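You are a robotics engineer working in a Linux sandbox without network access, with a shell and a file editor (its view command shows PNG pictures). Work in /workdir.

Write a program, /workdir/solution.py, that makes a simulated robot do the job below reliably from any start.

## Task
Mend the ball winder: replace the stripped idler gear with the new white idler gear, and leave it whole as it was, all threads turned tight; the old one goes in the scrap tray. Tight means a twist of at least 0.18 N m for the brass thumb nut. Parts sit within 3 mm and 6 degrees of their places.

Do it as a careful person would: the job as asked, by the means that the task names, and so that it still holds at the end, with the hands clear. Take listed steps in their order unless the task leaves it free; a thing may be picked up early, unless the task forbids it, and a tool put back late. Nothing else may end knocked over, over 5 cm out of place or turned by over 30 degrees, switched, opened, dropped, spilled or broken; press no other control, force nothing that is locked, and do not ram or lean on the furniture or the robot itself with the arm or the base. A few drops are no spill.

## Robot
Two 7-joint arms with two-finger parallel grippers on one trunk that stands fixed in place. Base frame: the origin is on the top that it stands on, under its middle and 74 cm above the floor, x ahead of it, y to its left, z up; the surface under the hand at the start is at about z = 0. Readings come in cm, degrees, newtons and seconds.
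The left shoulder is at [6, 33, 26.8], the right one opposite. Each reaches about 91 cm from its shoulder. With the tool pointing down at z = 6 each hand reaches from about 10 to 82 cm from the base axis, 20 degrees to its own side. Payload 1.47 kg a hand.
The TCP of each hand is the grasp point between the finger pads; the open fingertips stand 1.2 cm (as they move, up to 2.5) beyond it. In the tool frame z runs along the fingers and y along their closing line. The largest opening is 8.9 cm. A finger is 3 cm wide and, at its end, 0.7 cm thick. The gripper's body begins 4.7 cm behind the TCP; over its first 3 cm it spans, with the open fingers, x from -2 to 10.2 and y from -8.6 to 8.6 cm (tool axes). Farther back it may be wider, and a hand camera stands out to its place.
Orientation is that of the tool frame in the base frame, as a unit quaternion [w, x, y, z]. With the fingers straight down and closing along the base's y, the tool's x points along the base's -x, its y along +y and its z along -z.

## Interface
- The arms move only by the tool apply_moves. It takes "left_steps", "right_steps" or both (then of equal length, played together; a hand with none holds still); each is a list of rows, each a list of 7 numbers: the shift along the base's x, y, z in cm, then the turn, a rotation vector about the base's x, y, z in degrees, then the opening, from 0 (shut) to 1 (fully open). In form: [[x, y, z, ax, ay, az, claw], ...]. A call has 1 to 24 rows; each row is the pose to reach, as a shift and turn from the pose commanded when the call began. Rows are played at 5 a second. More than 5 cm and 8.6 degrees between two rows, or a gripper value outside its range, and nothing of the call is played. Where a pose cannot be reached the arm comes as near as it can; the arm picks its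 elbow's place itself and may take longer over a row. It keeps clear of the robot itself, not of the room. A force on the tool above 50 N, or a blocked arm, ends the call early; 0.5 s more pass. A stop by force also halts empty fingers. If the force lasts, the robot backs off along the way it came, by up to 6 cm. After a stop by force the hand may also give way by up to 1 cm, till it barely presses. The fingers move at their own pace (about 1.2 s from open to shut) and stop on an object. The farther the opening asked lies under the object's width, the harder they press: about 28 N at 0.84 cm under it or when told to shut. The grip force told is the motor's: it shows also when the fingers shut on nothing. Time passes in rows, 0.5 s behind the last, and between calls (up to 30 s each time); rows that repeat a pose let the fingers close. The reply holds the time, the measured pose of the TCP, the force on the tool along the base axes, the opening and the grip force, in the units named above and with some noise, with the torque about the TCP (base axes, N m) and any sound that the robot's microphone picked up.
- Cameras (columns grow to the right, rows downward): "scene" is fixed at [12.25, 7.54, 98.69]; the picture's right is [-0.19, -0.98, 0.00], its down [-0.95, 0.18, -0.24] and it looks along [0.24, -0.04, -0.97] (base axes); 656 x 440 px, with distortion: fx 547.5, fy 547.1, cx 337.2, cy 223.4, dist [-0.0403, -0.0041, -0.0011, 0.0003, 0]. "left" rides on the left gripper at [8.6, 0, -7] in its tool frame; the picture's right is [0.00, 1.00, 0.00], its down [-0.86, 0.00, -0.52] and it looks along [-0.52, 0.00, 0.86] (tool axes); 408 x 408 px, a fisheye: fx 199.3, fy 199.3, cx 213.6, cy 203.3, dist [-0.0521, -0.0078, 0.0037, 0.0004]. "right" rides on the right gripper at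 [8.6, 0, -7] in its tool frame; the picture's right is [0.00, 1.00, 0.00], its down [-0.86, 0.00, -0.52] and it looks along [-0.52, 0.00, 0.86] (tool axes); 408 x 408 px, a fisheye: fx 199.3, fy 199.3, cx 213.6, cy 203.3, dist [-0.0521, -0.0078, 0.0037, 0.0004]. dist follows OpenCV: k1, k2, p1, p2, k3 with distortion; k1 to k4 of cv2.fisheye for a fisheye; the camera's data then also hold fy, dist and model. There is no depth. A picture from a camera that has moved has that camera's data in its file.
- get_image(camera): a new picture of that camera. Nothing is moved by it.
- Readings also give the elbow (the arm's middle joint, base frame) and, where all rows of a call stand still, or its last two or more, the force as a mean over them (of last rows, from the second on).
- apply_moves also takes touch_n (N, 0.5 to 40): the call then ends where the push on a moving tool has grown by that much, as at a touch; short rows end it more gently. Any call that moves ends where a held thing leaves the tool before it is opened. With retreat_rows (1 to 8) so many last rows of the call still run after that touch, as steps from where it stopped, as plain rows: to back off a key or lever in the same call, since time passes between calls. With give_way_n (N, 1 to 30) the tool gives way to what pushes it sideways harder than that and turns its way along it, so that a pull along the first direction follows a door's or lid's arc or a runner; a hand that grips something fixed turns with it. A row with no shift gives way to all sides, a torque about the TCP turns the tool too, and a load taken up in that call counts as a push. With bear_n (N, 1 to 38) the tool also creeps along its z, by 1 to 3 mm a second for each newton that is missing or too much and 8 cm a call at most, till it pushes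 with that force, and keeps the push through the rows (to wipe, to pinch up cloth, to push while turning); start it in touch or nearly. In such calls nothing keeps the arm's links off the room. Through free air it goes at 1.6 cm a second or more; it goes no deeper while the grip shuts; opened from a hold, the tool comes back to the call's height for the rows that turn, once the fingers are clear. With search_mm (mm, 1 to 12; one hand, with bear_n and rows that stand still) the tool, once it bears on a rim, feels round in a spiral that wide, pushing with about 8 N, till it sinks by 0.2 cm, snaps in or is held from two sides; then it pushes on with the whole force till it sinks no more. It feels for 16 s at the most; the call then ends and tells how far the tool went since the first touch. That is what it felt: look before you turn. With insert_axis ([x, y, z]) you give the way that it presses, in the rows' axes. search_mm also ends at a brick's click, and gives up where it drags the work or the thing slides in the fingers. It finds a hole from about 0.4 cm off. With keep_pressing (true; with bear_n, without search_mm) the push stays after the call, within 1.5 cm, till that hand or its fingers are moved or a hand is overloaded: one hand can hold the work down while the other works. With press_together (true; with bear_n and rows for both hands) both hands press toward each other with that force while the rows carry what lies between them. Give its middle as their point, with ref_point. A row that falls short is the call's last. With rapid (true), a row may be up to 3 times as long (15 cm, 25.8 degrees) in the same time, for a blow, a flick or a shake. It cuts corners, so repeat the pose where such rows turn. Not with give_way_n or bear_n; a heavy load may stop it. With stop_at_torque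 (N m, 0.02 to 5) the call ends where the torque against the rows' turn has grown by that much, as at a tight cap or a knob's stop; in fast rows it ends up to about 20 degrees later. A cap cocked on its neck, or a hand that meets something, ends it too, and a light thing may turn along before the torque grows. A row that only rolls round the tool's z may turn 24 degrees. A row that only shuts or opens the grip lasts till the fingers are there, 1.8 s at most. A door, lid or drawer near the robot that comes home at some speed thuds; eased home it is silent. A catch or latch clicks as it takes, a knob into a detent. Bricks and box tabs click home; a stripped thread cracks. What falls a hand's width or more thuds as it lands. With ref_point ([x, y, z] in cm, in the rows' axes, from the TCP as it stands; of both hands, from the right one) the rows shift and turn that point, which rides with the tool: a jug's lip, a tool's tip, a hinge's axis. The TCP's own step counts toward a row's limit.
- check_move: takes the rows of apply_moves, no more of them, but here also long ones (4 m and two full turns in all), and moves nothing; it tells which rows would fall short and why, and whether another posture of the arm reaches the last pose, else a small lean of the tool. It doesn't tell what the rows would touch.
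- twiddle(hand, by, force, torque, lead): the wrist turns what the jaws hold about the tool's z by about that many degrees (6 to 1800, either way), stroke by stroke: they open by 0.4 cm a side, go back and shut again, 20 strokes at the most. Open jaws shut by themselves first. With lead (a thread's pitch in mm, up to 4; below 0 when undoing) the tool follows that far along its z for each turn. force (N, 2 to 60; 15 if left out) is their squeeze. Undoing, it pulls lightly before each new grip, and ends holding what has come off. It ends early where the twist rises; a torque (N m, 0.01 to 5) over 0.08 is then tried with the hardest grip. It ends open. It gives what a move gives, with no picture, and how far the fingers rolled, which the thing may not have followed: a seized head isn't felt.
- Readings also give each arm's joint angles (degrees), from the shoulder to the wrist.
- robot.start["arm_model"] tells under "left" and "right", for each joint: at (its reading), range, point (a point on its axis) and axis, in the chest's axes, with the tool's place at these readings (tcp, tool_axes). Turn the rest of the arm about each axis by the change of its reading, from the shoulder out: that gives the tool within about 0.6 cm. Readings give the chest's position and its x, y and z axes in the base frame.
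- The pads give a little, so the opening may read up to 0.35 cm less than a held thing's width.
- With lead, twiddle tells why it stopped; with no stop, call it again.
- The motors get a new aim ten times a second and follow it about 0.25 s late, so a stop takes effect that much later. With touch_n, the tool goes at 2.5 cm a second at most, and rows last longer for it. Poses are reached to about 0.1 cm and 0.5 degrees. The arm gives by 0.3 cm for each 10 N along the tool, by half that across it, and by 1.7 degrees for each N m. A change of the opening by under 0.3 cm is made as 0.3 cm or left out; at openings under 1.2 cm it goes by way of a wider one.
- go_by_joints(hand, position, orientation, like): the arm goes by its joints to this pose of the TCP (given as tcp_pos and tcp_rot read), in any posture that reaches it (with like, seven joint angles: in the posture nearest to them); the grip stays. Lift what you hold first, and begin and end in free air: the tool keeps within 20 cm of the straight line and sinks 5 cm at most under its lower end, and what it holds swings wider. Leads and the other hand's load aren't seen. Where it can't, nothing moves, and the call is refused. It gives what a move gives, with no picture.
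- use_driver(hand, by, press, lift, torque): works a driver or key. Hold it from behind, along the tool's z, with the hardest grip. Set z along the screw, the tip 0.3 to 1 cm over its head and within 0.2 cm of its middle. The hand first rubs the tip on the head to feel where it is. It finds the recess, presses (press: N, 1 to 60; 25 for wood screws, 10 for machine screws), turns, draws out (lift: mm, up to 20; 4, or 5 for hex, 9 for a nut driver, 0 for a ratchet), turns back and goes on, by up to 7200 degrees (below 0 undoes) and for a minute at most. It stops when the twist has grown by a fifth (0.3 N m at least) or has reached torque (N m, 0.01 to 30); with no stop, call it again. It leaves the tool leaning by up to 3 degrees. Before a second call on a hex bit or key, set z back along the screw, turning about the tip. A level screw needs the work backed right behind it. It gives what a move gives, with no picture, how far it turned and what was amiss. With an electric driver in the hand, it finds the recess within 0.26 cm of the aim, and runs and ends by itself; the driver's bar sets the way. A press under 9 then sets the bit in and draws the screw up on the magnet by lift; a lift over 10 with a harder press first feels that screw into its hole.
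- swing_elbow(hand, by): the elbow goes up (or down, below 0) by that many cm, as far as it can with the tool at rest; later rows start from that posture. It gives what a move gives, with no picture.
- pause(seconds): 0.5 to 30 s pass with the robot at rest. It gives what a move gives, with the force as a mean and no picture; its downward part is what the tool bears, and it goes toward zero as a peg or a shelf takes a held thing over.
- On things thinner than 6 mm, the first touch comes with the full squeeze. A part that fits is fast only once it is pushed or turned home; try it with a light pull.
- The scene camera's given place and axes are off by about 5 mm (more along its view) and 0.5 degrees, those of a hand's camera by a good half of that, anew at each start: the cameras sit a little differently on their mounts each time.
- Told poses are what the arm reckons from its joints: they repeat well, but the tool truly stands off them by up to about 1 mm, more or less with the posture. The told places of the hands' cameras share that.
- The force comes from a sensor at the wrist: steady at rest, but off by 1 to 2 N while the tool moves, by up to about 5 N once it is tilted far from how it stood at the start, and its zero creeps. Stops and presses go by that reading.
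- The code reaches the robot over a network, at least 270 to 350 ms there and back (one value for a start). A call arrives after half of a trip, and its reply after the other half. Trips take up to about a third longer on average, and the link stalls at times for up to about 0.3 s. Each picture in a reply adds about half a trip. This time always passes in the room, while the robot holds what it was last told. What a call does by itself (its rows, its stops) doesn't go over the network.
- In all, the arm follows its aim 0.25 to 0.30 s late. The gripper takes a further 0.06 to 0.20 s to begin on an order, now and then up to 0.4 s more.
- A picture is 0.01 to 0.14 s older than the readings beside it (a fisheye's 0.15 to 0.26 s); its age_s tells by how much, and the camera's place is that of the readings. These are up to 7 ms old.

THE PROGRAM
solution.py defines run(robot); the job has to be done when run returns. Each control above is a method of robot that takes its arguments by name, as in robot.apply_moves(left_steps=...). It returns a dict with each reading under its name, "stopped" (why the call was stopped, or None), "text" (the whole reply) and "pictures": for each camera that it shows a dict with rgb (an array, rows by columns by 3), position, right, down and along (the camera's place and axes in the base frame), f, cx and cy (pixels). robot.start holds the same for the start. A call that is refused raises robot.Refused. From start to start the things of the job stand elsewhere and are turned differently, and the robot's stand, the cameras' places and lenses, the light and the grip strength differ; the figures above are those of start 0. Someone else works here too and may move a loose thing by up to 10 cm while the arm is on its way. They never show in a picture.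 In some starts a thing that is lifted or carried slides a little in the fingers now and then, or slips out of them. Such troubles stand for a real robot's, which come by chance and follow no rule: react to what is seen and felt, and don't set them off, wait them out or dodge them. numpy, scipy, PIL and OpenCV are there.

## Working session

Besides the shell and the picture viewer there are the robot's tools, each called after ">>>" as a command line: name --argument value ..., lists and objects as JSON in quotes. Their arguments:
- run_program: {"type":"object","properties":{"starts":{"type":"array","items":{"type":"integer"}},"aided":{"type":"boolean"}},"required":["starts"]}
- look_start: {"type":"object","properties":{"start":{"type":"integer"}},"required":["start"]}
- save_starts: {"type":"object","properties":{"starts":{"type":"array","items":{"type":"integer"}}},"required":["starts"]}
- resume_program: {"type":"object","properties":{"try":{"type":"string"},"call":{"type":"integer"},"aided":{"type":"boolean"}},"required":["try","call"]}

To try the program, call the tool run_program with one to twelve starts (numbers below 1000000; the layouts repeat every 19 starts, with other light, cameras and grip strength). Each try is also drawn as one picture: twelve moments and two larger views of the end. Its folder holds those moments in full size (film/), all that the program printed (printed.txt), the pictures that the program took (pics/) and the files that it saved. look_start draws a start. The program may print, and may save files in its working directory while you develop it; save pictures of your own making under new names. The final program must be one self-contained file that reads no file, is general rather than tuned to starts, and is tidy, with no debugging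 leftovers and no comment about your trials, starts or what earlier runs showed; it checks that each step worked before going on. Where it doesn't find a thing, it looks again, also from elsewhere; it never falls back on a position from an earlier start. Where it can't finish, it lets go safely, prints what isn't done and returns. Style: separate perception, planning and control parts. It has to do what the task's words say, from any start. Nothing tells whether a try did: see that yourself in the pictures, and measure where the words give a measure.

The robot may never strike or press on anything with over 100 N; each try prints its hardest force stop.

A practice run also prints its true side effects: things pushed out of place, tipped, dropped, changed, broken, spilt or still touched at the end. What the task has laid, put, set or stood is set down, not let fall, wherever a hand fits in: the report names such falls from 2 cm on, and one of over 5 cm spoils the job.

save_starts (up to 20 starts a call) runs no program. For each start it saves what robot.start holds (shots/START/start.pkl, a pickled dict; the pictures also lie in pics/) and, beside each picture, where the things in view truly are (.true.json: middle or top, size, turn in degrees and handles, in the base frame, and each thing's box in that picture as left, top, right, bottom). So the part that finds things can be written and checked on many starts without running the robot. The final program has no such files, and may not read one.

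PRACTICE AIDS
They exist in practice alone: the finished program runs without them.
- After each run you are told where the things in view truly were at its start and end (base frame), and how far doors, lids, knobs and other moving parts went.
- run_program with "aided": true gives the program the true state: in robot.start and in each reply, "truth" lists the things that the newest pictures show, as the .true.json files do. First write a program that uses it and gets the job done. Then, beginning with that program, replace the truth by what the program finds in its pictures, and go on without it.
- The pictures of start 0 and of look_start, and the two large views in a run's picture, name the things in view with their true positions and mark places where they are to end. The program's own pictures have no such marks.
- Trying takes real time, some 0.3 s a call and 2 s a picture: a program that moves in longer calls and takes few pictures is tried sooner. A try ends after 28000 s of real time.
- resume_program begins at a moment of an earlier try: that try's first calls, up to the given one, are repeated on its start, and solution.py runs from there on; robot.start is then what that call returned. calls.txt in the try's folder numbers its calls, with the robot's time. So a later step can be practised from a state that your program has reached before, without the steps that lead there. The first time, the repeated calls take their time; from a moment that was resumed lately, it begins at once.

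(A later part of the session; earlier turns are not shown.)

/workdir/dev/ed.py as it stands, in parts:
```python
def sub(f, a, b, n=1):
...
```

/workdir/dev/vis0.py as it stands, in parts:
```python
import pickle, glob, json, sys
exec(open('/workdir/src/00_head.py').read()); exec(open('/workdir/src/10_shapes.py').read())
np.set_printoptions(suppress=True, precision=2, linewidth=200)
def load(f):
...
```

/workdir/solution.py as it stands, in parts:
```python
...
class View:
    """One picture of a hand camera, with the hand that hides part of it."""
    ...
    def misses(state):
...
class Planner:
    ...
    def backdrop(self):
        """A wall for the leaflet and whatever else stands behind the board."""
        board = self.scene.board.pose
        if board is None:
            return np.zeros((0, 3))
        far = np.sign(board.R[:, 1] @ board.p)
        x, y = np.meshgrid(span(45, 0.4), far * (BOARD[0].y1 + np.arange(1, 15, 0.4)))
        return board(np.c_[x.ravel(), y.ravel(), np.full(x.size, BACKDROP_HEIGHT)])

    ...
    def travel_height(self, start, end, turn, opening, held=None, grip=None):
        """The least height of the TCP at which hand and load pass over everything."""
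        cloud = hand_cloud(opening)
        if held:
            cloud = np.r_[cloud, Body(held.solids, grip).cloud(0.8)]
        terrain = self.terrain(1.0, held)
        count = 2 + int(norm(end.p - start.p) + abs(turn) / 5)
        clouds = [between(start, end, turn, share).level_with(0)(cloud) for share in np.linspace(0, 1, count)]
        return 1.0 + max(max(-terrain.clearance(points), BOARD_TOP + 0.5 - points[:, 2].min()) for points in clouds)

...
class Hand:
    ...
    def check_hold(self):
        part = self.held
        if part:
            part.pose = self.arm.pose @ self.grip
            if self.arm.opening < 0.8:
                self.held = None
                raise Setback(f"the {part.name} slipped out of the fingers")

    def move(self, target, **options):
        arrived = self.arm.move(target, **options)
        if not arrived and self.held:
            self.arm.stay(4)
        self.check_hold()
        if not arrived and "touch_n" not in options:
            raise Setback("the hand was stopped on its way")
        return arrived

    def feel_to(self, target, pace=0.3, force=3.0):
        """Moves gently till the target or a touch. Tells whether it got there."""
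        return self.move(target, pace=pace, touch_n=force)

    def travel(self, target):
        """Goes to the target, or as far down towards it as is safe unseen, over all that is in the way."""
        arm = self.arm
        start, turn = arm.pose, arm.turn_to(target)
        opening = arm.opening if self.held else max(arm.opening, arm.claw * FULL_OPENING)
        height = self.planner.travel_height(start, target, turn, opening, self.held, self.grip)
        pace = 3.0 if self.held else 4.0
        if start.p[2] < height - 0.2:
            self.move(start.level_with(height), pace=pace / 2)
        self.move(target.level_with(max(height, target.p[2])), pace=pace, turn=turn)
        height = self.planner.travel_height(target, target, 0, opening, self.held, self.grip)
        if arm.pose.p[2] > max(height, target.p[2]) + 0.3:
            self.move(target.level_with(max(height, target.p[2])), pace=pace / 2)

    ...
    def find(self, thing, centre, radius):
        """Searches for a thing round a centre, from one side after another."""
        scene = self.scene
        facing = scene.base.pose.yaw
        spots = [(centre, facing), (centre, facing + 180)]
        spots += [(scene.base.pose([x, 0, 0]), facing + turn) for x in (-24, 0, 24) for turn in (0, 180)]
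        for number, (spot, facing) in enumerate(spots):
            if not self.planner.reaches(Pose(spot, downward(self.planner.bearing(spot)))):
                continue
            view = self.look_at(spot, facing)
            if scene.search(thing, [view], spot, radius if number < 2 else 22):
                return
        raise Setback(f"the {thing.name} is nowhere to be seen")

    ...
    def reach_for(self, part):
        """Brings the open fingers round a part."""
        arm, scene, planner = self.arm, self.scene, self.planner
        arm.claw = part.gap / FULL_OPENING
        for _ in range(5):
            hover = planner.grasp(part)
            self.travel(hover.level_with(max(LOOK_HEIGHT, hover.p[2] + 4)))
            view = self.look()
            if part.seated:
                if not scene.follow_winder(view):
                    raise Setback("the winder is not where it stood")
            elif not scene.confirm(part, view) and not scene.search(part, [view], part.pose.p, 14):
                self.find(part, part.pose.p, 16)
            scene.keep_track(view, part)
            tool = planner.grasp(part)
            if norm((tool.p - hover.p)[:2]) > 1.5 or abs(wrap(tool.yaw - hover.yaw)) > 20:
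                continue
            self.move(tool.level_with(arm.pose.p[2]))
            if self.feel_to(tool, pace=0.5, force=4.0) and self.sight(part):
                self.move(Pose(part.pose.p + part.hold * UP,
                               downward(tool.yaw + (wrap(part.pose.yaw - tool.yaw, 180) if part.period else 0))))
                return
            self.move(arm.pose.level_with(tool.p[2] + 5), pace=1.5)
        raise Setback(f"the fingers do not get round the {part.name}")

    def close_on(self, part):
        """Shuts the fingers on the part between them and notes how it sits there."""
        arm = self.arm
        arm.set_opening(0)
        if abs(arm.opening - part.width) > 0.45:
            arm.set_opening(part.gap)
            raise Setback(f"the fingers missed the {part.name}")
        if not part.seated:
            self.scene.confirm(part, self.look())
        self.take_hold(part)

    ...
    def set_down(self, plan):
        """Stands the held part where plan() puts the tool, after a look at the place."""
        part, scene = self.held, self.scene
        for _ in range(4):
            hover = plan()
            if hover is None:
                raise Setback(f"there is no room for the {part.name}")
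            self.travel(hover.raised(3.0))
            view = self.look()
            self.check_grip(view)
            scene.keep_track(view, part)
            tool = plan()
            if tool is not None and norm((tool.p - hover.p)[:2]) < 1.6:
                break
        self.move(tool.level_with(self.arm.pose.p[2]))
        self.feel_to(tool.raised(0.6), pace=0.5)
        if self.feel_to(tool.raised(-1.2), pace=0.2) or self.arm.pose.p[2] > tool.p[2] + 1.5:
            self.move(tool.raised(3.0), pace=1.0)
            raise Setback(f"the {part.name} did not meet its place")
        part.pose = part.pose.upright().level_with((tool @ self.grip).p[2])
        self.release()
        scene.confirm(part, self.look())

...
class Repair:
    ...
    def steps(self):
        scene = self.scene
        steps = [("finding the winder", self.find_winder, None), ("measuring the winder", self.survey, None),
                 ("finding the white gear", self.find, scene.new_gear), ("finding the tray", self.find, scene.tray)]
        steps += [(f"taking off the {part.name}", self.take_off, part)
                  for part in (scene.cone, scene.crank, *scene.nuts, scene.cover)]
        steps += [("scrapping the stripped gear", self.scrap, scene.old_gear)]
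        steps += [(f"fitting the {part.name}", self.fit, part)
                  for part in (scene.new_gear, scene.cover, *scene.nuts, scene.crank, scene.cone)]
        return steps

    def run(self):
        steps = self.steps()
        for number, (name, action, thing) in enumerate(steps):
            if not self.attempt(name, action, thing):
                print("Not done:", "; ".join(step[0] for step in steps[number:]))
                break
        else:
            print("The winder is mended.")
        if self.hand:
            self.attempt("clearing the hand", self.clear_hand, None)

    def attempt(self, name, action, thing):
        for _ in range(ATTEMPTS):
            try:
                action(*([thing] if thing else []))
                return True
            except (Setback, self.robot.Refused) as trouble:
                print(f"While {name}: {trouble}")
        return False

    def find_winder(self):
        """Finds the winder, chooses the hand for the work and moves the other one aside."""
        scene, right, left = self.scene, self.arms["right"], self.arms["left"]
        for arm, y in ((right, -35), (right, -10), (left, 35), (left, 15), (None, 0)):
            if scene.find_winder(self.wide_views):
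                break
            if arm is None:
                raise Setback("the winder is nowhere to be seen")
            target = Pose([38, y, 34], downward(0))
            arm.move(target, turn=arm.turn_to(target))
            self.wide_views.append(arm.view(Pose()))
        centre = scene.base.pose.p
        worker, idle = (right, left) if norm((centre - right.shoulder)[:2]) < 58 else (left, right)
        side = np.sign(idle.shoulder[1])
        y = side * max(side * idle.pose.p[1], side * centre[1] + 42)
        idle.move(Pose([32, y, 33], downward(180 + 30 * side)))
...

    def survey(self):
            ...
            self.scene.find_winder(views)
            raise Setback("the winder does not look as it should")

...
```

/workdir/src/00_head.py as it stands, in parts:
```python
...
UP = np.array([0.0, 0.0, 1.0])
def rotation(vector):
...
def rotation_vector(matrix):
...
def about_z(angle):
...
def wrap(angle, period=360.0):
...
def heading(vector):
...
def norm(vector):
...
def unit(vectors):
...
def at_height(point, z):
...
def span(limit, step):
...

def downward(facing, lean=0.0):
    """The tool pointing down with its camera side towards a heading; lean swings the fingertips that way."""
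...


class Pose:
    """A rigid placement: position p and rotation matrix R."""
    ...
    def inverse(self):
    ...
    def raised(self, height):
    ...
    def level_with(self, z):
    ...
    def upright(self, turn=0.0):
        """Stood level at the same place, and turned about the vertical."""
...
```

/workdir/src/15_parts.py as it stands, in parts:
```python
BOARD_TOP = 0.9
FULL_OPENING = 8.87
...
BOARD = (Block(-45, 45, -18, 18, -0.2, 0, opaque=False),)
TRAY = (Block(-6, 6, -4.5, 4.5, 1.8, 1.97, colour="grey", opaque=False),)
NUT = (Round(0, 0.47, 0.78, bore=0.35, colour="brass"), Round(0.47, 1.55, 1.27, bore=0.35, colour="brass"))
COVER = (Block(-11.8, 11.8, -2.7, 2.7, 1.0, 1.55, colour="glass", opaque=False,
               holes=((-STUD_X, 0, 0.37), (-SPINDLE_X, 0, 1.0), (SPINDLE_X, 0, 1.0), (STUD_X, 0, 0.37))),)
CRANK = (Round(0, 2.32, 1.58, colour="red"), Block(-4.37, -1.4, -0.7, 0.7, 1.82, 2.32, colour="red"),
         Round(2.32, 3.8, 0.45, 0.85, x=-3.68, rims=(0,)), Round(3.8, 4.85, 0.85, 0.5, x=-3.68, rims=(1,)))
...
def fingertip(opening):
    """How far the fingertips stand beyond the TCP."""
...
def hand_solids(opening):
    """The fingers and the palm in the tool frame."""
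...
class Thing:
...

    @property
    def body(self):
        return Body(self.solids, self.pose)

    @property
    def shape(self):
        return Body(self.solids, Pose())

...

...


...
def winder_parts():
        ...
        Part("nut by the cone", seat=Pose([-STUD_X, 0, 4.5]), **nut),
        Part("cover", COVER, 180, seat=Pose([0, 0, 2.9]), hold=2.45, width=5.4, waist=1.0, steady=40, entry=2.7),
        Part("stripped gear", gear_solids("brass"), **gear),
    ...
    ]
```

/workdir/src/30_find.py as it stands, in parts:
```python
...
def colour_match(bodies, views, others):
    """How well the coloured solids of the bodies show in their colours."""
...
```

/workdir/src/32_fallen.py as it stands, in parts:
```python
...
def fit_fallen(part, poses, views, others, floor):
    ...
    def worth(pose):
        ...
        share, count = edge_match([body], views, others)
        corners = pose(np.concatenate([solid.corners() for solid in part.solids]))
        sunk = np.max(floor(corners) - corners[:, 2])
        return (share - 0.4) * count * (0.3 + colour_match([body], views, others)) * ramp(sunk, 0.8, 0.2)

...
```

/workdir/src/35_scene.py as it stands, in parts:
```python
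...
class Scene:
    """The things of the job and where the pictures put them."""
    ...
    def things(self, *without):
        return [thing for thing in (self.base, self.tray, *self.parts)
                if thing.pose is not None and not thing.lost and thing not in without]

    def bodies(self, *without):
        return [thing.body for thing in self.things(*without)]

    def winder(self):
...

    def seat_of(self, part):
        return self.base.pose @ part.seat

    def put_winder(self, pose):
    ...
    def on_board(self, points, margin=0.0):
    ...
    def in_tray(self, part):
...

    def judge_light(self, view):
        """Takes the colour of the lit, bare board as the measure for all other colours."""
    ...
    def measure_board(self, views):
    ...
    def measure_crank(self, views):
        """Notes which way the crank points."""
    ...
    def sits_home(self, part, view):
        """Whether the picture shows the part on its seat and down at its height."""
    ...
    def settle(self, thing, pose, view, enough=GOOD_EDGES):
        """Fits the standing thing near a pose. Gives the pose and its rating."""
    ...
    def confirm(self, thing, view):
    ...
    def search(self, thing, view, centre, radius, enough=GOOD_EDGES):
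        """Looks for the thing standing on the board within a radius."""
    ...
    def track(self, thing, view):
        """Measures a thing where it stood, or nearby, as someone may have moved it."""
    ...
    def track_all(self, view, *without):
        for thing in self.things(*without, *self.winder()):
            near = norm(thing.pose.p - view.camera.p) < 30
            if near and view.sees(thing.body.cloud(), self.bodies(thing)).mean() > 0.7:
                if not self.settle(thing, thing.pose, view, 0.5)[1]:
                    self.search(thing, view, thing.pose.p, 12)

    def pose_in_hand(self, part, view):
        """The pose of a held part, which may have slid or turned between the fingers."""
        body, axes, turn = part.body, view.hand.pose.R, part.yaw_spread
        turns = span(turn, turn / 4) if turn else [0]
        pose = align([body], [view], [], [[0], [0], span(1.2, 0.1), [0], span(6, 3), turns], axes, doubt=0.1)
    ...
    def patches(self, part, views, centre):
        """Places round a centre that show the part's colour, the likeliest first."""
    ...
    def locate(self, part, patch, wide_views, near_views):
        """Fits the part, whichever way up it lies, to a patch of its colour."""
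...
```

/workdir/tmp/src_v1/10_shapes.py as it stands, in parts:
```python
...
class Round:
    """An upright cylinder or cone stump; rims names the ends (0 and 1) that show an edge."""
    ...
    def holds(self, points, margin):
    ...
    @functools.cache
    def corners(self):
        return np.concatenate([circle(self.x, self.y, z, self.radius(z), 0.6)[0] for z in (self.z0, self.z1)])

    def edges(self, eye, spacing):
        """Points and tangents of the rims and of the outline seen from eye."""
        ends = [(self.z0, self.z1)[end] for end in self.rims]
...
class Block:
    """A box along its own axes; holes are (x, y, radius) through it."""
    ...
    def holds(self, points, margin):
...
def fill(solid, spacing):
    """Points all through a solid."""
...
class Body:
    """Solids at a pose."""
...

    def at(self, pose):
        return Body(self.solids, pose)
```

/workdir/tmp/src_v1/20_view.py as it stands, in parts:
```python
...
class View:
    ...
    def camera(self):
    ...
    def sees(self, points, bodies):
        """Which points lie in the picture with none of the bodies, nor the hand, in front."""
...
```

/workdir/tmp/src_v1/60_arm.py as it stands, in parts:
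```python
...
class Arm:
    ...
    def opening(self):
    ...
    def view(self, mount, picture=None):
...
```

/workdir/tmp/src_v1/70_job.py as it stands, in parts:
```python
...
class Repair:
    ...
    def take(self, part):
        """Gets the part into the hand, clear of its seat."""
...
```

```bash
cd /workdir; python3 - <<'E'
exec(open('dev/ed.py').read())
sub('src/15_parts.py','''TRAY = (Block(-6, 6, -4.5, 4.5, 1.8, 1.97, colour="grey", opaque=False),)
''','''TRAY = (Block(-6, 6, -4.5, 4.5, 1.8, 1.97, colour="grey", opaque=False),)
TRAY_FLOOR = 0.4
TRAY_WALLS = (Block(-6, 6, -4.5, 4.5, 0, TRAY_FLOOR), *(Block(x, x + 0.5, -4.5, 4.5, 0, 2) for x in (-6, 5.5)),
              *(Block(-6, 6, y, y + 0.5, 0, 2) for y in (-4.5, 4)))
''')
sub('src/15_parts.py','''    @property
    def colour(self):''','''    @property
    def bulk(self):
        """What the hand can run into."""
        return Body(TRAY_WALLS if self.solids is TRAY else self.solids, self.pose)

    @property
    def colour(self):''')
sub('src/15_parts.py','width=5.4, waist=1.0, steady=40','width=5.4, waist=0.8, steady=40')
sub('src/10_shapes.py','''    def at(self, pose):
        return Body(self.solids, pose)''','''    def corners(self):
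        return self.pose(np.concatenate([solid.corners() for solid in self.solids]))

    def at(self, pose):
        return Body(self.solids, pose)''')
sub('src/32_fallen.py','''        corners = pose(np.concatenate([solid.corners() for solid in part.solids]))
''','''        corners = body.corners()
''')
sub('src/35_scene.py','''        return [thing for thing in (self.base, self.tray, *self.parts)
                if thing.pose is not None and not thing.lost and thing not in without]

    def bodies(self, *without):
        return [thing.body for thing in self.things(*without)]
''','''        things = (self.base, self.tray, *self.parts)
        return [thing for thing in things if thing.pose is not None and thing not in without]

    def bodies(self, *without):
        return [thing.body for thing in self.things(*without) if not thing.lost]
''')
sub('src/35_scene.py','''    def seat_of(self, part):
        return self.base.pose @ part.seat
''','''    def loose_parts(self, *without):
        return self.things(self.tray, *self.winder(), *without)

    def seat_of(self, part):
        return self.base.pose @ part.seat

    def on_pins(self, part):
        """Whether a part stands over its seat."""
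        return part.pose.tilt < 10 and norm((part.pose.p - self.seat_of(part).p)[:2]) < 0.6
''')
sub('src/35_scene.py','''        for thing in self.things(*without, *self.winder()):
            near = norm(thing.pose.p - view.camera.p) < 30
            if near and view.sees(thing.body.cloud(), self.bodies(thing)).mean() > 0.7:
                if not self.settle(thing, thing.pose, view, 0.5)[1]:
                    self.search(thing, view, thing.pose.p, 12)
''','''        """Keeps up with the loose things that the view shows well, and notes those that are gone."""
        for thing in self.things(*without, *self.winder()):
            near = norm(thing.pose.p - view.camera.p) < 30
            if near and not thing.lost and view.sees(thing.body.cloud(), self.bodies(thing)).mean() > 0.7:
                if not self.settle(thing, thing.pose, view, 0.5)[1] and not self.search(thing, view, thing.pose.p, 12):
                    thing.lost = colour_match([thing.body], [view], self.bodies(thing)) < 0.15
''')
sub('src/35_scene.py','''        body, axes, turn = part.body, view.hand.pose.R, part.yaw_spread
''','''        body, axes, turn = part.body, downward(view.hand.pose.facing), part.yaw_spread
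''')
E
cat > src/50_plan.py <<'E'
# ----------------------------------------------------------------------------
# Planning: the hand and the room it needs
# ----------------------------------------------------------------------------

GRIPPER_BODY = Block(-2, 10.2, -8.6, 8.6, -9, -4.7)
WRIST = Round(-30, -9, 5.5)
LEANS = np.arange(-40, 71, 5)
LONGEST_DROP = 0.7


@dataclass
class Grasp:
    """Where the tool closes, on what width and from what opening. A plain one serves for fitting the part."""
    tool: Pose
    width: float
    gap: float
    plain: bool = True


@functools.cache
def hand_cloud(opening, spacing=0.9):
    """Points all through the hand, in the tool frame."""
    fingers = [fill(solid, spacing) for solid in hand_solids(opening)[1:]]
    return np.concatenate([*fingers, fill(GRIPPER_BODY, 0.9), fill(WRIST, 2.0)])


@functools.cache
def hand_corners(opening):
    return Body((*hand_solids(opening)[1:], GRIPPER_BODY, WRIST), Pose()).corners()


class Terrain:
    """The height of the given points over each spot of the table, widened by a margin."""
    CELL = 0.25
    CORNER = np.array([-20.0, -110.0])
    SHAPE = (480, 880)

    def __init__(self, clouds, margin):
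        heights = np.full(self.SHAPE, -99.0, np.float32)
        for cloud in clouds:
            np.maximum.at(heights, self.cells(cloud), cloud[:, 2])
        size = 2 * round(margin / self.CELL) + 1
        self.heights = cv2.dilate(heights, cv2.getStructuringElement(cv2.MORPH_ELLIPSE, (size, size)))

    def cells(self, points):
        index = np.round((points[:, :2] - self.CORNER) / self.CELL).astype(int)
        return tuple(np.clip(index, 0, np.array(self.SHAPE) - 1).T)

    def bare(self, points):
        """Which of the points have nothing over or under them."""
        return self.heights[self.cells(points)] < -90

    def clearance(self, points):
        """How far the points stay above it."""
        return float(np.min(points[:, 2] - self.heights[self.cells(points)]))


def between(start, end, turn, share):
    """A pose on the straight way from start to end, on which the tool turns so far about the vertical."""
    rest = rotation_vector(about_z(-turn) @ end.R @ start.R.T)
    return Pose(start.p + share * (end.p - start.p), about_z(share * turn) @ rotation(share * rest) @ start.R)


def swept_angle(start, end, turn):
    return math.hypot(turn, norm(rotation_vector(about_z(-turn) @ end.R @ start.R.T)))


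def alike(a, b, distance=1.5, angle=20):
    """Whether two poses lie close together, seen from above."""
    return norm((a.p - b.p)[:2]) < distance and norm(rotation_vector(a.R @ b.R.T)) < angle


def pinches(part):
    """Where the jaws can close on a part as it lies: the middle between them, their line and the width."""
    pose = part.pose
    if part.solids is COVER:
        return [(pose([x, 0, part.waist]), pose.R @ rotation([roll, 0, 0])[:, 1], part.width + 0.2 * bool(roll))
                for x in outwards(4, 2) for roll in outwards(16, 8)]
    if 15 < pose.tilt < 165:
        level = unit(np.cross(UP, pose.R[:, 2]))
        lines = [rotation(pose.R[:, 2] * turn) @ level for turn in outwards(20, 20)]
    else:
        lines = [pose.R @ about_z(turn)[:, 0] for turn in range(0, 180, 15)]
    found = [(pose([0, 0, part.waist]), line, part.width) for line in lines]
    if part.solids is CRANK:
        found.append((pose([-1.45, 0, 2.05]), pose.R[:, 0], 6.0))
    return found


def stances(part, grip, width):
    """The ways of bringing a held part down to a floor, as cost, lean and height of the tool; the best first.

    A part that cannot be stood up is laid on its side, from where the next grip can stand it up.
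    """
    axis = grip.R[:, 2]
    leans = np.r_[np.clip(math.degrees(math.atan2(axis[0], -axis[2])), LEANS[0], LEANS[-1]), LEANS]
    ups = np.c_[np.sin(np.radians(leans)), np.zeros(len(leans)), -np.cos(np.radians(leans))]
    tilts = np.degrees(np.arccos(np.clip(ups @ axis, -1, 1)))
    part_depth = -(np.r_[part.shape.at(grip).corners(), [grip.p]] @ ups.T).min(axis=0)
    drops = np.maximum(0.1 - (hand_corners(width) @ ups.T).min(axis=0) - part_depth, 0)
    costs = np.where(tilts < part.steady, tilts, 100 + np.abs(tilts - 90)) + 20 * drops + 0.2 * np.abs(leans)
    return [(costs[i], leans[i], part_depth[i] + drops[i]) for i in np.argsort(costs) if drops[i] < LONGEST_DROP]


E
cat > src/55_planner.py <<'E'
# ----------------------------------------------------------------------------
# Planning: grips, places and ways
# ----------------------------------------------------------------------------

WRIST_BEHIND, WRIST_ASIDE = 24.7, 7.6
ARM_SPAN = (14.5, 62.0)
WRIST_ROOM = 135.0
TRUNK_FRONT = 16.0
BACKDROP_HEIGHT = 28.0


class Planner:
    """Plans for the hand at one shoulder."""

    def __init__(self, scene, shoulder):
        self.scene = scene
        self.shoulder = shoulder

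    # Reach and room

    def bearing(self, point):
        return heading(point - self.shoulder)

    def distance(self, point):
        return norm((point - self.shoulder)[:2])

    def reaches(self, tool):
        axis = tool.R[:, 2]
        way = tool.p - WRIST_BEHIND * axis - self.shoulder
        along = way @ axis
        stretch = math.hypot(along, norm(way - along * axis) - WRIST_ASIDE)
        return (ARM_SPAN[0] < stretch < ARM_SPAN[1] and tool.p[0] > TRUNK_FRONT
                and abs(wrap(tool.facing - self.bearing(tool.p))) < WRIST_ROOM)

    def covers(self, point):
        """Whether the hand can work from above at a point."""
        return all(self.reaches(Pose(at_height(point, z), downward(self.bearing(point)))) for z in (3.5, 14))

    def backdrop(self):
        """A wall for the leaflet and whatever else stands behind the board."""
        board = self.scene.board.pose
        if board is None:
            return np.zeros((0, 3))
        far = np.sign(board.R[:, 1] @ board.p)
        x, y = np.meshgrid(span(45, 0.4), far * (BOARD[0].y1 + np.arange(1, 15, 0.4)))
        return board(np.c_[x.ravel(), y.ravel(), np.full(x.size, BACKDROP_HEIGHT)])

    def terrain(self, margin, *without, extra=()):
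        bodies = [*(thing.bulk for thing in self.scene.things(*without)), *extra]
        return Terrain([*(body.cloud() for body in bodies), self.backdrop()], margin)

    def travel_height(self, start, end, turn, opening, held=None, grip=None):
        """The least height of the TCP at which hand and load pass over everything."""
        cloud = hand_cloud(round(opening, 1))
        if held:
            cloud = np.r_[cloud, held.shape.at(grip).cloud(0.8)]
        terrain = self.terrain(1.0, held)
        count = 2 + int(norm(end.p - start.p) + swept_angle(start, end, turn) / 5)
        clouds = [between(start, end, turn, share).level_with(0)(cloud) for share in np.linspace(0, 1, count)]
        return 1.0 + max(max(-terrain.clearance(points), BOARD_TOP + 0.5 - points[:, 2].min()) for points in clouds)

    def lookout(self, point, facing, height):
        """The pose nearest to one over the point that the hand can take."""
        wall, cloud = Terrain([self.backdrop()], 1.5), hand_cloud(FULL_OPENING)
        for spot in nearest_first(Pose(point), 60, 60, 2, point):
            bearing = self.bearing(spot)
            aside = np.clip(wrap(facing - bearing), 10 - WRIST_ROOM, WRIST_ROOM - 10)
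            tool = Pose(at_height(spot, height), downward(bearing + aside))
            if self.reaches(tool) and wall.clearance(tool(cloud)) > 0:
                return tool
        return Pose(at_height(self.shoulder + (30, 0, 0), height), downward(0))

    def resting(self):
        """A pose out of the other hand's way."""
        point = np.array([30.0, math.copysign(55, self.shoulder[1]), 33.0])
        return Pose(point, downward(self.bearing(point)))

    # Grips

    def side(self, part):
        """Which way round the plain grip takes a part, so that the wrist has room at its seat."""
        return 0 if abs(wrap(self.scene.seat_of(part).yaw - self.bearing(self.scene.base.pose.p))) < 100 else 180

    def plain_tool(self, part, pose):
        return Pose(pose.p + part.hold * UP, downward(pose.yaw + self.side(part)))

    def grip_on(self, part, tool):
        """The pose of a held part in the tool frame; a round one counts as turned with the tool."""
        grip = tool.inverse() @ part.pose
        return grip if part.period else grip @ Pose(R=about_z(heading(grip.R[1]) + 90 + self.side(part)))

    def grasp(self, part):
        """The plain grip on a standing part, or None if it lies over or there is no room for the hand."""
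        if part.seated:
            return Grasp(self.plain_tool(part, part.pose), part.width, part.gap)
        if part.pose.tilt > 8:
            return None
        along = self.scene.seat_of(part).yaw
        yaws = [part.pose.yaw] if part.period else [along + turn for turn in outwards(180, 15)]
        tools = [self.plain_tool(part, Pose(part.pose.p, about_z(yaw))) for yaw in yaws]
        for margin, gap in ((1.0, part.gap), (0.5, part.gap), (0.25, part.width + 1.0)):
            terrain = self.terrain(margin, part)
            for tool in filter(self.reaches, tools):
                if terrain.clearance(tool(hand_cloud(gap, 0.45))) > 0.1:
                    return Grasp(tool, part.width, gap)
        return None

    def slanted_grasps(self, part):
        """Grips on a part as it lies, one for each attitude of the tool; those that stand it up best come first."""
        terrain, ranked = self.terrain(0.25), []
        for (middle, line, width), sense, lean in itertools.product(pinches(part), (1, -1), LEANS):
            down = unit(line * line[2] - UP)
            attitude = np.c_[np.cross(sense * line, down), sense * line, down] @ rotation([0, lean, 0])
            if not self.reaches(Pose(middle, attitude)):
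                continue
            options = []
            for offset, depth in itertools.product(span(0.9, 0.45), (0.6, 0.9, 1.4, 2.0)):
                tool = Pose(middle - attitude @ (offset, 0, fingertip(width) - depth), attitude)
                corners = tool(np.r_[hand_corners(width), hand_corners(width + 1.2)])
                if np.min(corners[:, 2] - self.scene.floor(corners, -0.5)) > 0.15:
                    for cost, _, _ in stances(part, tool.inverse() @ part.pose, width)[:1]:
                        bite = min(depth, 1.5 - abs(offset), 1.2)
                        options.append((cost + 0.3 * abs(lean) + 20 * abs(line[2]) - 25 * bite, tool))
            for cost, tool in sorted(options, key=lambda option: option[0]):
                if terrain.clearance(tool(hand_cloud(width + 1.2, 0.45))) > 0.15:
                    ranked.append((cost, Grasp(tool, width, width + 1.2, plain=False)))
                    break
        return [grasp for _, grasp in sorted(ranked, key=lambda option: option[0])]

    def obstacle(self, part):
        """A loose part that is in the way of this one or of the hand at its seat."""
        seat = self.scene.seat_of(part)
        cloud = np.r_[self.plain_tool(part, seat)(hand_cloud(part.gap)), part.shape.at(seat).cloud(0.8)]
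        others = self.scene.loose_parts(part)
        return next((other for other in others if Terrain([other.body.cloud()], 0.5).clearance(cloud) < 0.2), None)

    # Places

    def scrapping(self, part, grip):
        """The tool's pose that stands the held part on the floor of the tray, or None."""
        floor = Pose(self.scene.tray.pose.p + TRAY_FLOOR * UP, self.scene.seat_of(part).R)
        terrain, cloud = self.terrain(0.5, part, self.scene.tray), hand_cloud(part.gap)
        tools = (floor.upright(turn) @ grip.inverse() for turn in outwards(180, 30))
        return next((tool for tool in tools if self.reaches(tool) and terrain.clearance(tool(cloud)) > 0.2), None)

    def parkings(self, part, grip, grasp, near, taker):
        """Poses of the tool that leave the held part where the taker can get it again; the best first."""
        cover, base = self.scene.cover, self.scene.base.pose
        if cover.seated:
            plain = self.grasp(cover)
            cover_grip = self.grip_on(cover, plain.tool)
            for tool in itertools.islice(self.free_places(cover, cover_grip, plain, base.p, self, held=part), 1):
                yield from self.free_places(part, grip, grasp, near, taker, kept=[(cover, tool @ cover_grip)])
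        yield from self.free_places(part, grip, grasp, near, taker)

    def free_places(self, part, grip, grasp, near, taker, held=None, kept=()):
        """The nearest free spot of the board for each attitude of the tool; kept are places saved for others."""
        scene = self.scene
        extra = [other.shape.at(pose) for other, pose in kept]
        tight, wide = (self.terrain(margin, part, held, extra=extra) for margin in (1.0, 2.5))
        visits = [*kept, *((other, other.pose) for other in scene.loose_parts(part, held)),
                  *((other, scene.seat_of(other)) for other in (scene.cover, scene.new_gear)),
                  (scene.old_gear, scene.tray.pose)]
        hands = [self.plain_tool(other, pose if other.period else Pose(pose.p, scene.base.pose.R))
                 (hand_cloud(other.gap)) for other, pose in visits]
        ceiling = Terrain([cloud * (1, 1, -1) for cloud in hands], 1.5)
        own, hand = part.shape.cloud(0.8), hand_cloud(grasp.gap)

        def suits(tool):
            pose = tool @ grip
            cloud = pose(own)
            if not (self.reaches(tool) and scene.on_board(cloud, 1.5).all() and wide.bare(cloud).all()):
                return False
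            if pose.tilt < part.steady:
                later = [taker.plain_tool(part, pose.upright())]
            else:
                later = [Pose(tool.p, downward(tool.facing, lean)) for lean in (-35, 60)]
            return (ceiling.clearance(cloud * (1, 1, -1)) > 0.5 and all(map(taker.reaches, later))
                    and all(tight.clearance(visit(hand)) > 0.5 for visit in (tool, *later)))

        spots = nearest_first(scene.base.pose, 32, 20, 1, near)
        spots = spots[scene.on_board(spots, 2.5) & wide.bare(spots)]
        along = self.plain_tool(part, scene.seat_of(part)).facing
        for _, lean, height in stances(part, grip, grasp.width):
            for turn in (0, 90, -90, 45, -45, 180):
                attitude = downward((along if grasp.plain else self.bearing(near)) + turn, lean)
                offset = at_height(attitude @ grip.p, -BOARD_TOP - height)
                tools = (Pose(at_height(spot, 0) - offset, attitude) for spot in spots)
                yield from itertools.islice(filter(suits, tools), 1)

    def search_spots(self, centre):
        """Places from which to look for a thing: where it was, then all over the board."""
        return [centre, *nearest_first(self.scene.board.pose, 36, 12, 12, centre)[1::2]]


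def nearest_first(origin, length, width, step, point):
    """The spots of a grid round an origin, by their distance from a point."""
    x, y = np.meshgrid(span(length, step), span(width, step))
    spots = origin(np.c_[x.ravel(), y.ravel(), np.zeros(x.size)])
    return spots[np.argsort(np.linalg.norm((spots - point)[:, :2], axis=1), kind="stable")]


E
cat dev/e_reach.py | head -60; cat dev/lib.py
```

```text
def run(robot):
    f = open('reach.txt', 'w')
    arm = Arm(robot, 'right'); Arm(robot, 'left').move(Pose([32, 60, 33], downward(210)))
    for p in ([25, -33, 4], [35, 12, 4], [45, 18, 4], [45, -25, 4], [22, 5, 4], [22, -20, 4]):
        p = np.array(p, float); b = heading(p - arm.shoulder); out = {}; why = set()
        for rel in range(-150, 151, 50):
            hover = Pose(at_height(p, 20), downward(b + rel))
            try: arm.move(hover, turn=arm.turn_to(hover))
            except Setback: print('hover fails', p, rel, file=f)
            start = arm.pose
            for pitch in (-50, -30, 30, 45, 65, 85):
                target = Pose(p, downward(b + rel) @ rotation([0, pitch, 0]))
                rows = [[*map(float, np.r_[q.p - start.p, rotation_vector(q.R @ start.R.T)]), 1.0] for q in (target.level_with(14), target)]
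                t = robot.check_move(right_steps=rows)['text']; ok = 'short' not in t
                if not ok: why.add(t.split('(row')[1].split(';')[0][3:40])
                out[pitch] = out.get(pitch, '') + ('.' if ok else 'x')
        print(p, out, why, file=f)
import pickle, glob, json, sys, time, os
from PIL import Image
for _f in sorted(glob.glob('/workdir/src/*.py')): exec(compile(open(_f).read(), _f, 'exec'))
np.set_printoptions(suppress=True, precision=2, linewidth=200)
def tool_of(pic):
    cam = Pose(pic['position'], np.c_[pic['right'], pic['down'], pic['along']])
    a = math.radians(31.2)
    return cam @ Pose([8.6,0,-7], np.c_[[0,1,0],[-math.cos(a),0,-math.sin(a)],[-math.sin(a),0,math.cos(a)]]).inverse()
def loadview(f, mount=None):
    r = pickle.load(open(f,'rb')); side, pic = list(r['pictures'].items())[0]
    o = r['read'][side+'_opening'] if 'read' in r else 8.87
    v = View(pic, Body(hand_solids(o), tool_of(pic)), mount or Pose()); v.rgb = pic['rgb']; v.truth = r.get('truth'); v.opening = o
    return v
SOL = lambda: {'ball winder base': (BASE, 0, 180), 'scrap tray': (TRAY, 0, 0), 'brass thumb nut': (NUT, 0, 0), 'gear cover': (COVER, 0, 180), 'winder crank': (CRANK, 1.4, 90),
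       'winding cone': (CONE, 0, 0), 'white idler gear': (gear_solids('white'), 0, 0), 'stripped idler gear': (gear_solids('brass'), 0, 0)}
def true_bodies(truth):
    out = {}
    for t in truth:
        if t['name'] in SOL() and 'centre' in t:
            s, off, dy = SOL()[t['name']]; R = about_z(t['yaw']+dy)
            name = t['name'] + ('2' if t['name'] in out else '')
            out[name] = Body(s, Pose(at_height(t['centre'], t['foot_top_z'][0]) + R[:,0]*off, R))
    return out
def overlay(v, bodies, others=(), scale=4, crop=True, spacing=0.15, pad=12):
    im = cv2.resize(v.rgb, None, fx=scale, fy=scale, interpolation=cv2.INTER_CUBIC)
    im = (255*(im/255.)**0.75).astype(np.uint8)
    P,T = v.outline(list(bodies), list(others), spacing); U = v.project(P)
    for u in U: cv2.circle(im, tuple(int(round(x)) for x in (u+.5)*scale-.5), 1 if scale>2 else 0, (0,255,0), -1)
    if crop and len(U):
        a = np.maximum((U.min(0)-pad)*scale,0).astype(int); b = ((U.max(0)+pad)*scale).astype(int); im = im[a[1]:b[1], a[0]:b[0]]
    return im
def tile(ims, out='/workdir/tmp/a.png', width=1600):
    x=y=h=0; pos=[]
    for i in ims:
        if x+i.shape[1]>width and x: x=0; y+=h; h=0
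        pos.append((x,y)); x+=i.shape[1]+3; h=max(h,i.shape[0]+3)
    W=Image.new('RGB',(max(p[0]+i.shape[1] for p,i in zip(pos,ims)),y+h))
    for p,i in zip(pos,ims): W.paste(Image.fromarray(i),p)
    W.save(out)Traceback (most recent call last):
  File "<stdin>", line 2, in <module>
  File "<string>", line 2, in sub
FileNotFoundError: [Errno 2] No such file or directory: '/workdir/src/src/15_parts.py'
```

```bash
cd /workdir; python3 - <<'E'
exec(open('dev/ed.py').read())
sub('15_parts.py','''TRAY = (Block(-6, 6, -4.5, 4.5, 1.8, 1.97, colour="grey", opaque=False),)
''','''TRAY = (Block(-6, 6, -4.5, 4.5, 1.8, 1.97, colour="grey", opaque=False),)
TRAY_FLOOR = 0.4
TRAY_WALLS = (Block(-6, 6, -4.5, 4.5, 0, TRAY_FLOOR), *(Block(x, x + 0.5, -4.5, 4.5, 0, 2) for x in (-6, 5.5)),
              *(Block(-6, 6, y, y + 0.5, 0, 2) for y in (-4.5, 4)))
''')
sub('15_parts.py','''    @property
    def colour(self):''','''    @property
    def bulk(self):
        """What the hand can run into."""
        return Body(TRAY_WALLS if self.solids is TRAY else self.solids, self.pose)

    @property
    def colour(self):''')
sub('15_parts.py','width=5.4, waist=1.0, steady=40','width=5.4, waist=0.8, steady=40')
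sub('10_shapes.py','''    def at(self, pose):
        return Body(self.solids, pose)''','''    def corners(self):
        return self.pose(np.concatenate([solid.corners() for solid in self.solids]))

    def at(self, pose):
        return Body(self.solids, pose)''')
sub('32_fallen.py','''        corners = pose(np.concatenate([solid.corners() for solid in part.solids]))
''','''        corners = body.corners()
''')
sub('35_scene.py','''        return [thing for thing in (self.base, self.tray, *self.parts)
                if thing.pose is not None and not thing.lost and thing not in without]

    def bodies(self, *without):
        return [thing.body for thing in self.things(*without)]
''','''        things = (self.base, self.tray, *self.parts)
        return [thing for thing in things if thing.pose is not None and thing not in without]

    def bodies(self, *without):
        return [thing.body for thing in self.things(*without) if not thing.lost]
''')
sub('35_scene.py','''    def seat_of(self, part):
        return self.base.pose @ part.seat
''','''    def loose_parts(self, *without):
        return self.things(self.tray, *self.winder(), *without)

    def seat_of(self, part):
        return self.base.pose @ part.seat

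    def on_pins(self, part):
        """Whether a part stands over its seat."""
        return part.pose.tilt < 10 and norm((part.pose.p - self.seat_of(part).p)[:2]) < 0.6
''')
sub('35_scene.py','''        for thing in self.things(*without, *self.winder()):
            near = norm(thing.pose.p - view.camera.p) < 30
            if near and view.sees(thing.body.cloud(), self.bodies(thing)).mean() > 0.7:
                if not self.settle(thing, thing.pose, view, 0.5)[1]:
                    self.search(thing, view, thing.pose.p, 12)
''','''        """Keeps up with the loose things that the view shows well, and notes those that are gone."""
        for thing in self.things(*without, *self.winder()):
            near = norm(thing.pose.p - view.camera.p) < 30
            if near and not thing.lost and view.sees(thing.body.cloud(), self.bodies(thing)).mean() > 0.7:
                if not self.settle(thing, thing.pose, view, 0.5)[1] and not self.search(thing, view, thing.pose.p, 12):
                    thing.lost = colour_match([thing.body], [view], self.bodies(thing)) < 0.15
''')
sub('35_scene.py','''        body, axes, turn = part.body, view.hand.pose.R, part.yaw_spread
''','''        body, axes, turn = part.body, downward(view.hand.pose.facing), part.yaw_spread
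''')
sub('55_planner.py','nearest_first(self.scene.board.pose, 36, 12, 12, centre)[1::2]]','nearest_first(self.scene.board.pose, 26, 0, 26, centre)]')
E
cat > src/60_arm.py <<'E'
# ----------------------------------------------------------------------------
# Control: one arm
# ----------------------------------------------------------------------------

ROWS_PER_CALL = 20
TURN_PER_ROW = 8.0
ROLL_PER_ROW = 23.9


class Setback(Exception):
    """A step did not work and may be tried again."""


def step_between(start, end):
    return np.r_[end.p - start.p, rotation_vector(end.R @ start.R.T)]


class Arm:
    """Moves of one arm, by poses in the base frame."""

    def __init__(self, robot, side):
        self.robot, self.side = robot, side
        self.reply = robot.start
        self.claw = min(1.0, self.opening / FULL_OPENING)
        model = robot.start["arm_model"][side]
        self.shoulder = np.array(model["point"][0], float) + robot.start["chest position"]
        self.wrist_sense = -np.sign(np.dot(model["axis"][6], model["tool_axes"][2]))

    def reading(self, name):
        return np.array(self.reply[f"{self.side}_{name}"], float)

    @property
    def pose(self):
        return Pose(self.reading("tcp_pos"), Rotation.from_quat(np.roll(self.reading("tcp_rot"), -1)).as_matrix())

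    @property
    def opening(self):
        return float(self.reading("opening"))

    @property
    def wrist(self):
        """The last joint's angle, counted as the tool turns about the vertical."""
        return self.wrist_sense * self.reading("joint angles")[6]

    def heard(self, sound):
        return any(line.startswith("heard") and sound in line for line in self.reply["text"].splitlines())

    def view(self, mount, picture=None):
        picture = picture or self.robot.get_image(camera=self.side)["pictures"][self.side]
        return View(picture, Body(hand_solids(round(self.opening, 1)), self.pose), mount)

    def rows(self, steps):
        return {f"{self.side}_steps": [[*map(float, step), self.claw] for step in steps]}

    def can_reach(self, target):
        """Whether the arm gets to the target by way of a pose above it."""
        steps = [step_between(self.pose, pose) for pose in (target.raised(9), target)]
        return "short" not in self.robot.check_move(**self.rows(steps))["text"]

    def play(self, steps, **options):
        """Plays rows of a shift and a turn. Tells whether they ran to their end."""
        self.reply = self.robot.apply_moves(**self.rows(steps), **options)
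        if "out of reach" in self.reply["text"]:
            raise Setback("the hand cannot reach its aim")
        return not self.reply["stopped"]

    def turn_to(self, target):
        """The turn about the vertical that brings the tool to the target and keeps the wrist in range."""
        swing = wrap(heading(target.p - self.shoulder) - heading(self.pose.p - self.shoulder))
        turn = wrap(target.facing - self.pose.facing)
        return min((turn - 360, turn, turn + 360), key=lambda way: abs(self.wrist + way - swing))

    def move(self, target, pace=4.0, turn=None, **options):
        """Goes straight to the target at pace cm a row. Tells whether it got there."""
        start = self.pose
        turn = wrap(target.facing - start.facing) if turn is None else turn
        count = max(1, math.ceil(max(norm(target.p - start.p) / pace, swept_angle(start, target, turn) / TURN_PER_ROW)))
        poses = [between(start, target, turn, i / count) for i in range(count + 1)]
        for first in range(0, count, ROWS_PER_CALL):
            origin, *rest = poses[first:first + 1 + ROWS_PER_CALL]
            if not self.play([step_between(origin, pose) for pose in rest], **options):
                return False
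        return True

    def screw(self, angle, rise=0.0, **options):
        """Turns the tool about its own axis, counter-clockwise from above, while it rises."""
        count = max(1, math.ceil(abs(angle) / ROLL_PER_ROW))
        axis = -self.pose.R[:, 2]
        return self.play([np.r_[axis * rise, axis * angle] * (i + 1) / count for i in range(count)], **options)

    def stay(self, rows, **options):
        return self.play([np.zeros(6)] * rows, **options)

    def aim_opening(self, opening):
        """The fingers go there with the next move."""
        self.claw = min(1.0, opening / FULL_OPENING)

    def set_opening(self, opening):
        self.aim_opening(opening)
        self.stay(2)

    def twiddle(self, **options):
        self.reply = self.robot.twiddle(hand=self.side, **options)
        self.aim_opening(self.opening)

    def right_elbow(self):
        """Brings an elbow that has strayed to one side back over the arm, where the wrist has most room."""
        across = unit(np.cross(UP, self.pose.p - self.shoulder))
        if self.pose.tilt > 170 and abs(across @ (self.reading("elbow") - self.shoulder)) > 17:
            self.reply = self.robot.swing_elbow(hand=self.side, by=25)


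E
cat > src/65_hand.py <<'E'
# ----------------------------------------------------------------------------
# Control: a hand that looks, takes and puts down
# ----------------------------------------------------------------------------

LOOK_HEIGHT = 12.0
SURVEY_HEIGHT = 18.5


class Hand:
    """One arm with its camera, and what it holds."""

    def __init__(self, arm, scene):
        self.arm, self.scene = arm, scene
        self.planner = Planner(scene, arm.shoulder)
        self.mount, self.oriented = None, False
        self.held = self.grasp = self.grip = None
        self.misses = []

    # Moving

    def check_hold(self):
        part = self.held
        if part:
            part.pose = self.arm.pose @ self.grip
            if self.arm.opening < 0.8:
                self.held, part.lost, part.pose = None, True, part.pose.level_with(BOARD_TOP)
                raise Setback(f"the {part.name} slipped out of the fingers")

    def move(self, target, **options):
        arrived = self.arm.move(target, **options)
        if not arrived and self.held:
            self.arm.stay(4)
        self.check_hold()
        if not arrived and "touch_n" not in options:
            self.oriented = False
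            raise Setback("the hand was stopped on its way")
        return arrived

    def feel_to(self, target, pace=0.3, force=3.0):
        """Moves gently till the target or a touch. Tells whether it got there."""
        return self.move(target, pace=pace, touch_n=force)

    def bear(self, force, rows, **options):
        self.arm.stay(rows, bear_n=force, **options)
        self.check_hold()

    def rise(self, height):
        if self.arm.pose.p[2] < height - 0.2:
            self.move(self.arm.pose.level_with(height), pace=1.5)

    def travel(self, target):
        """Goes to the target, or as far down towards it as is safe unseen, over all that is in the way."""
        arm = self.arm
        turn = arm.turn_to(target)
        opening = max(arm.opening, arm.claw * FULL_OPENING)
        height = self.planner.travel_height(arm.pose, target, turn, opening, self.held, self.grip)
        self.rise(height)
        arm.right_elbow()
        self.move(target.level_with(max(height, target.p[2])), pace=3.0, turn=turn)
        arm.right_elbow()
        height = max(self.planner.travel_height(target, target, 0, opening, self.held, self.grip), target.p[2])
        if arm.pose.p[2] > height + 0.3:
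            self.move(target.level_with(height), pace=1.5)

    def loosen(self):
        """Opens fingers that are shut on nothing, or on something that stays where it is."""
        if not self.held and not self.arm.claw:
            self.arm.set_opening(self.arm.opening + 1.6)

    def rest(self):
        target = self.planner.resting()
        if not alike(self.arm.pose, target):
            self.rise(SURVEY_HEIGHT)
            self.travel(target)

    # Looking

    def look(self):
        self.check_hold()
        view = self.arm.view(self.mount or Pose())
        self.scene.judge_light(view)
        return view

    def look_at(self, point, facing, height=SURVEY_HEIGHT):
        if not self.held:
            self.arm.aim_opening(FULL_OPENING)
        self.travel(self.planner.lookout(point, facing, height))
        return self.look()

    def look_round(self, point, height, ahead=None, aside=120):
        """Views of a point from three sides."""
        ahead = self.planner.bearing(point) if ahead is None else ahead
        first = math.copysign(aside, self.arm.wrist)
        return [self.look_at(point, ahead + turn, height) for turn in (first, 0, -first)]

    def survey(self):
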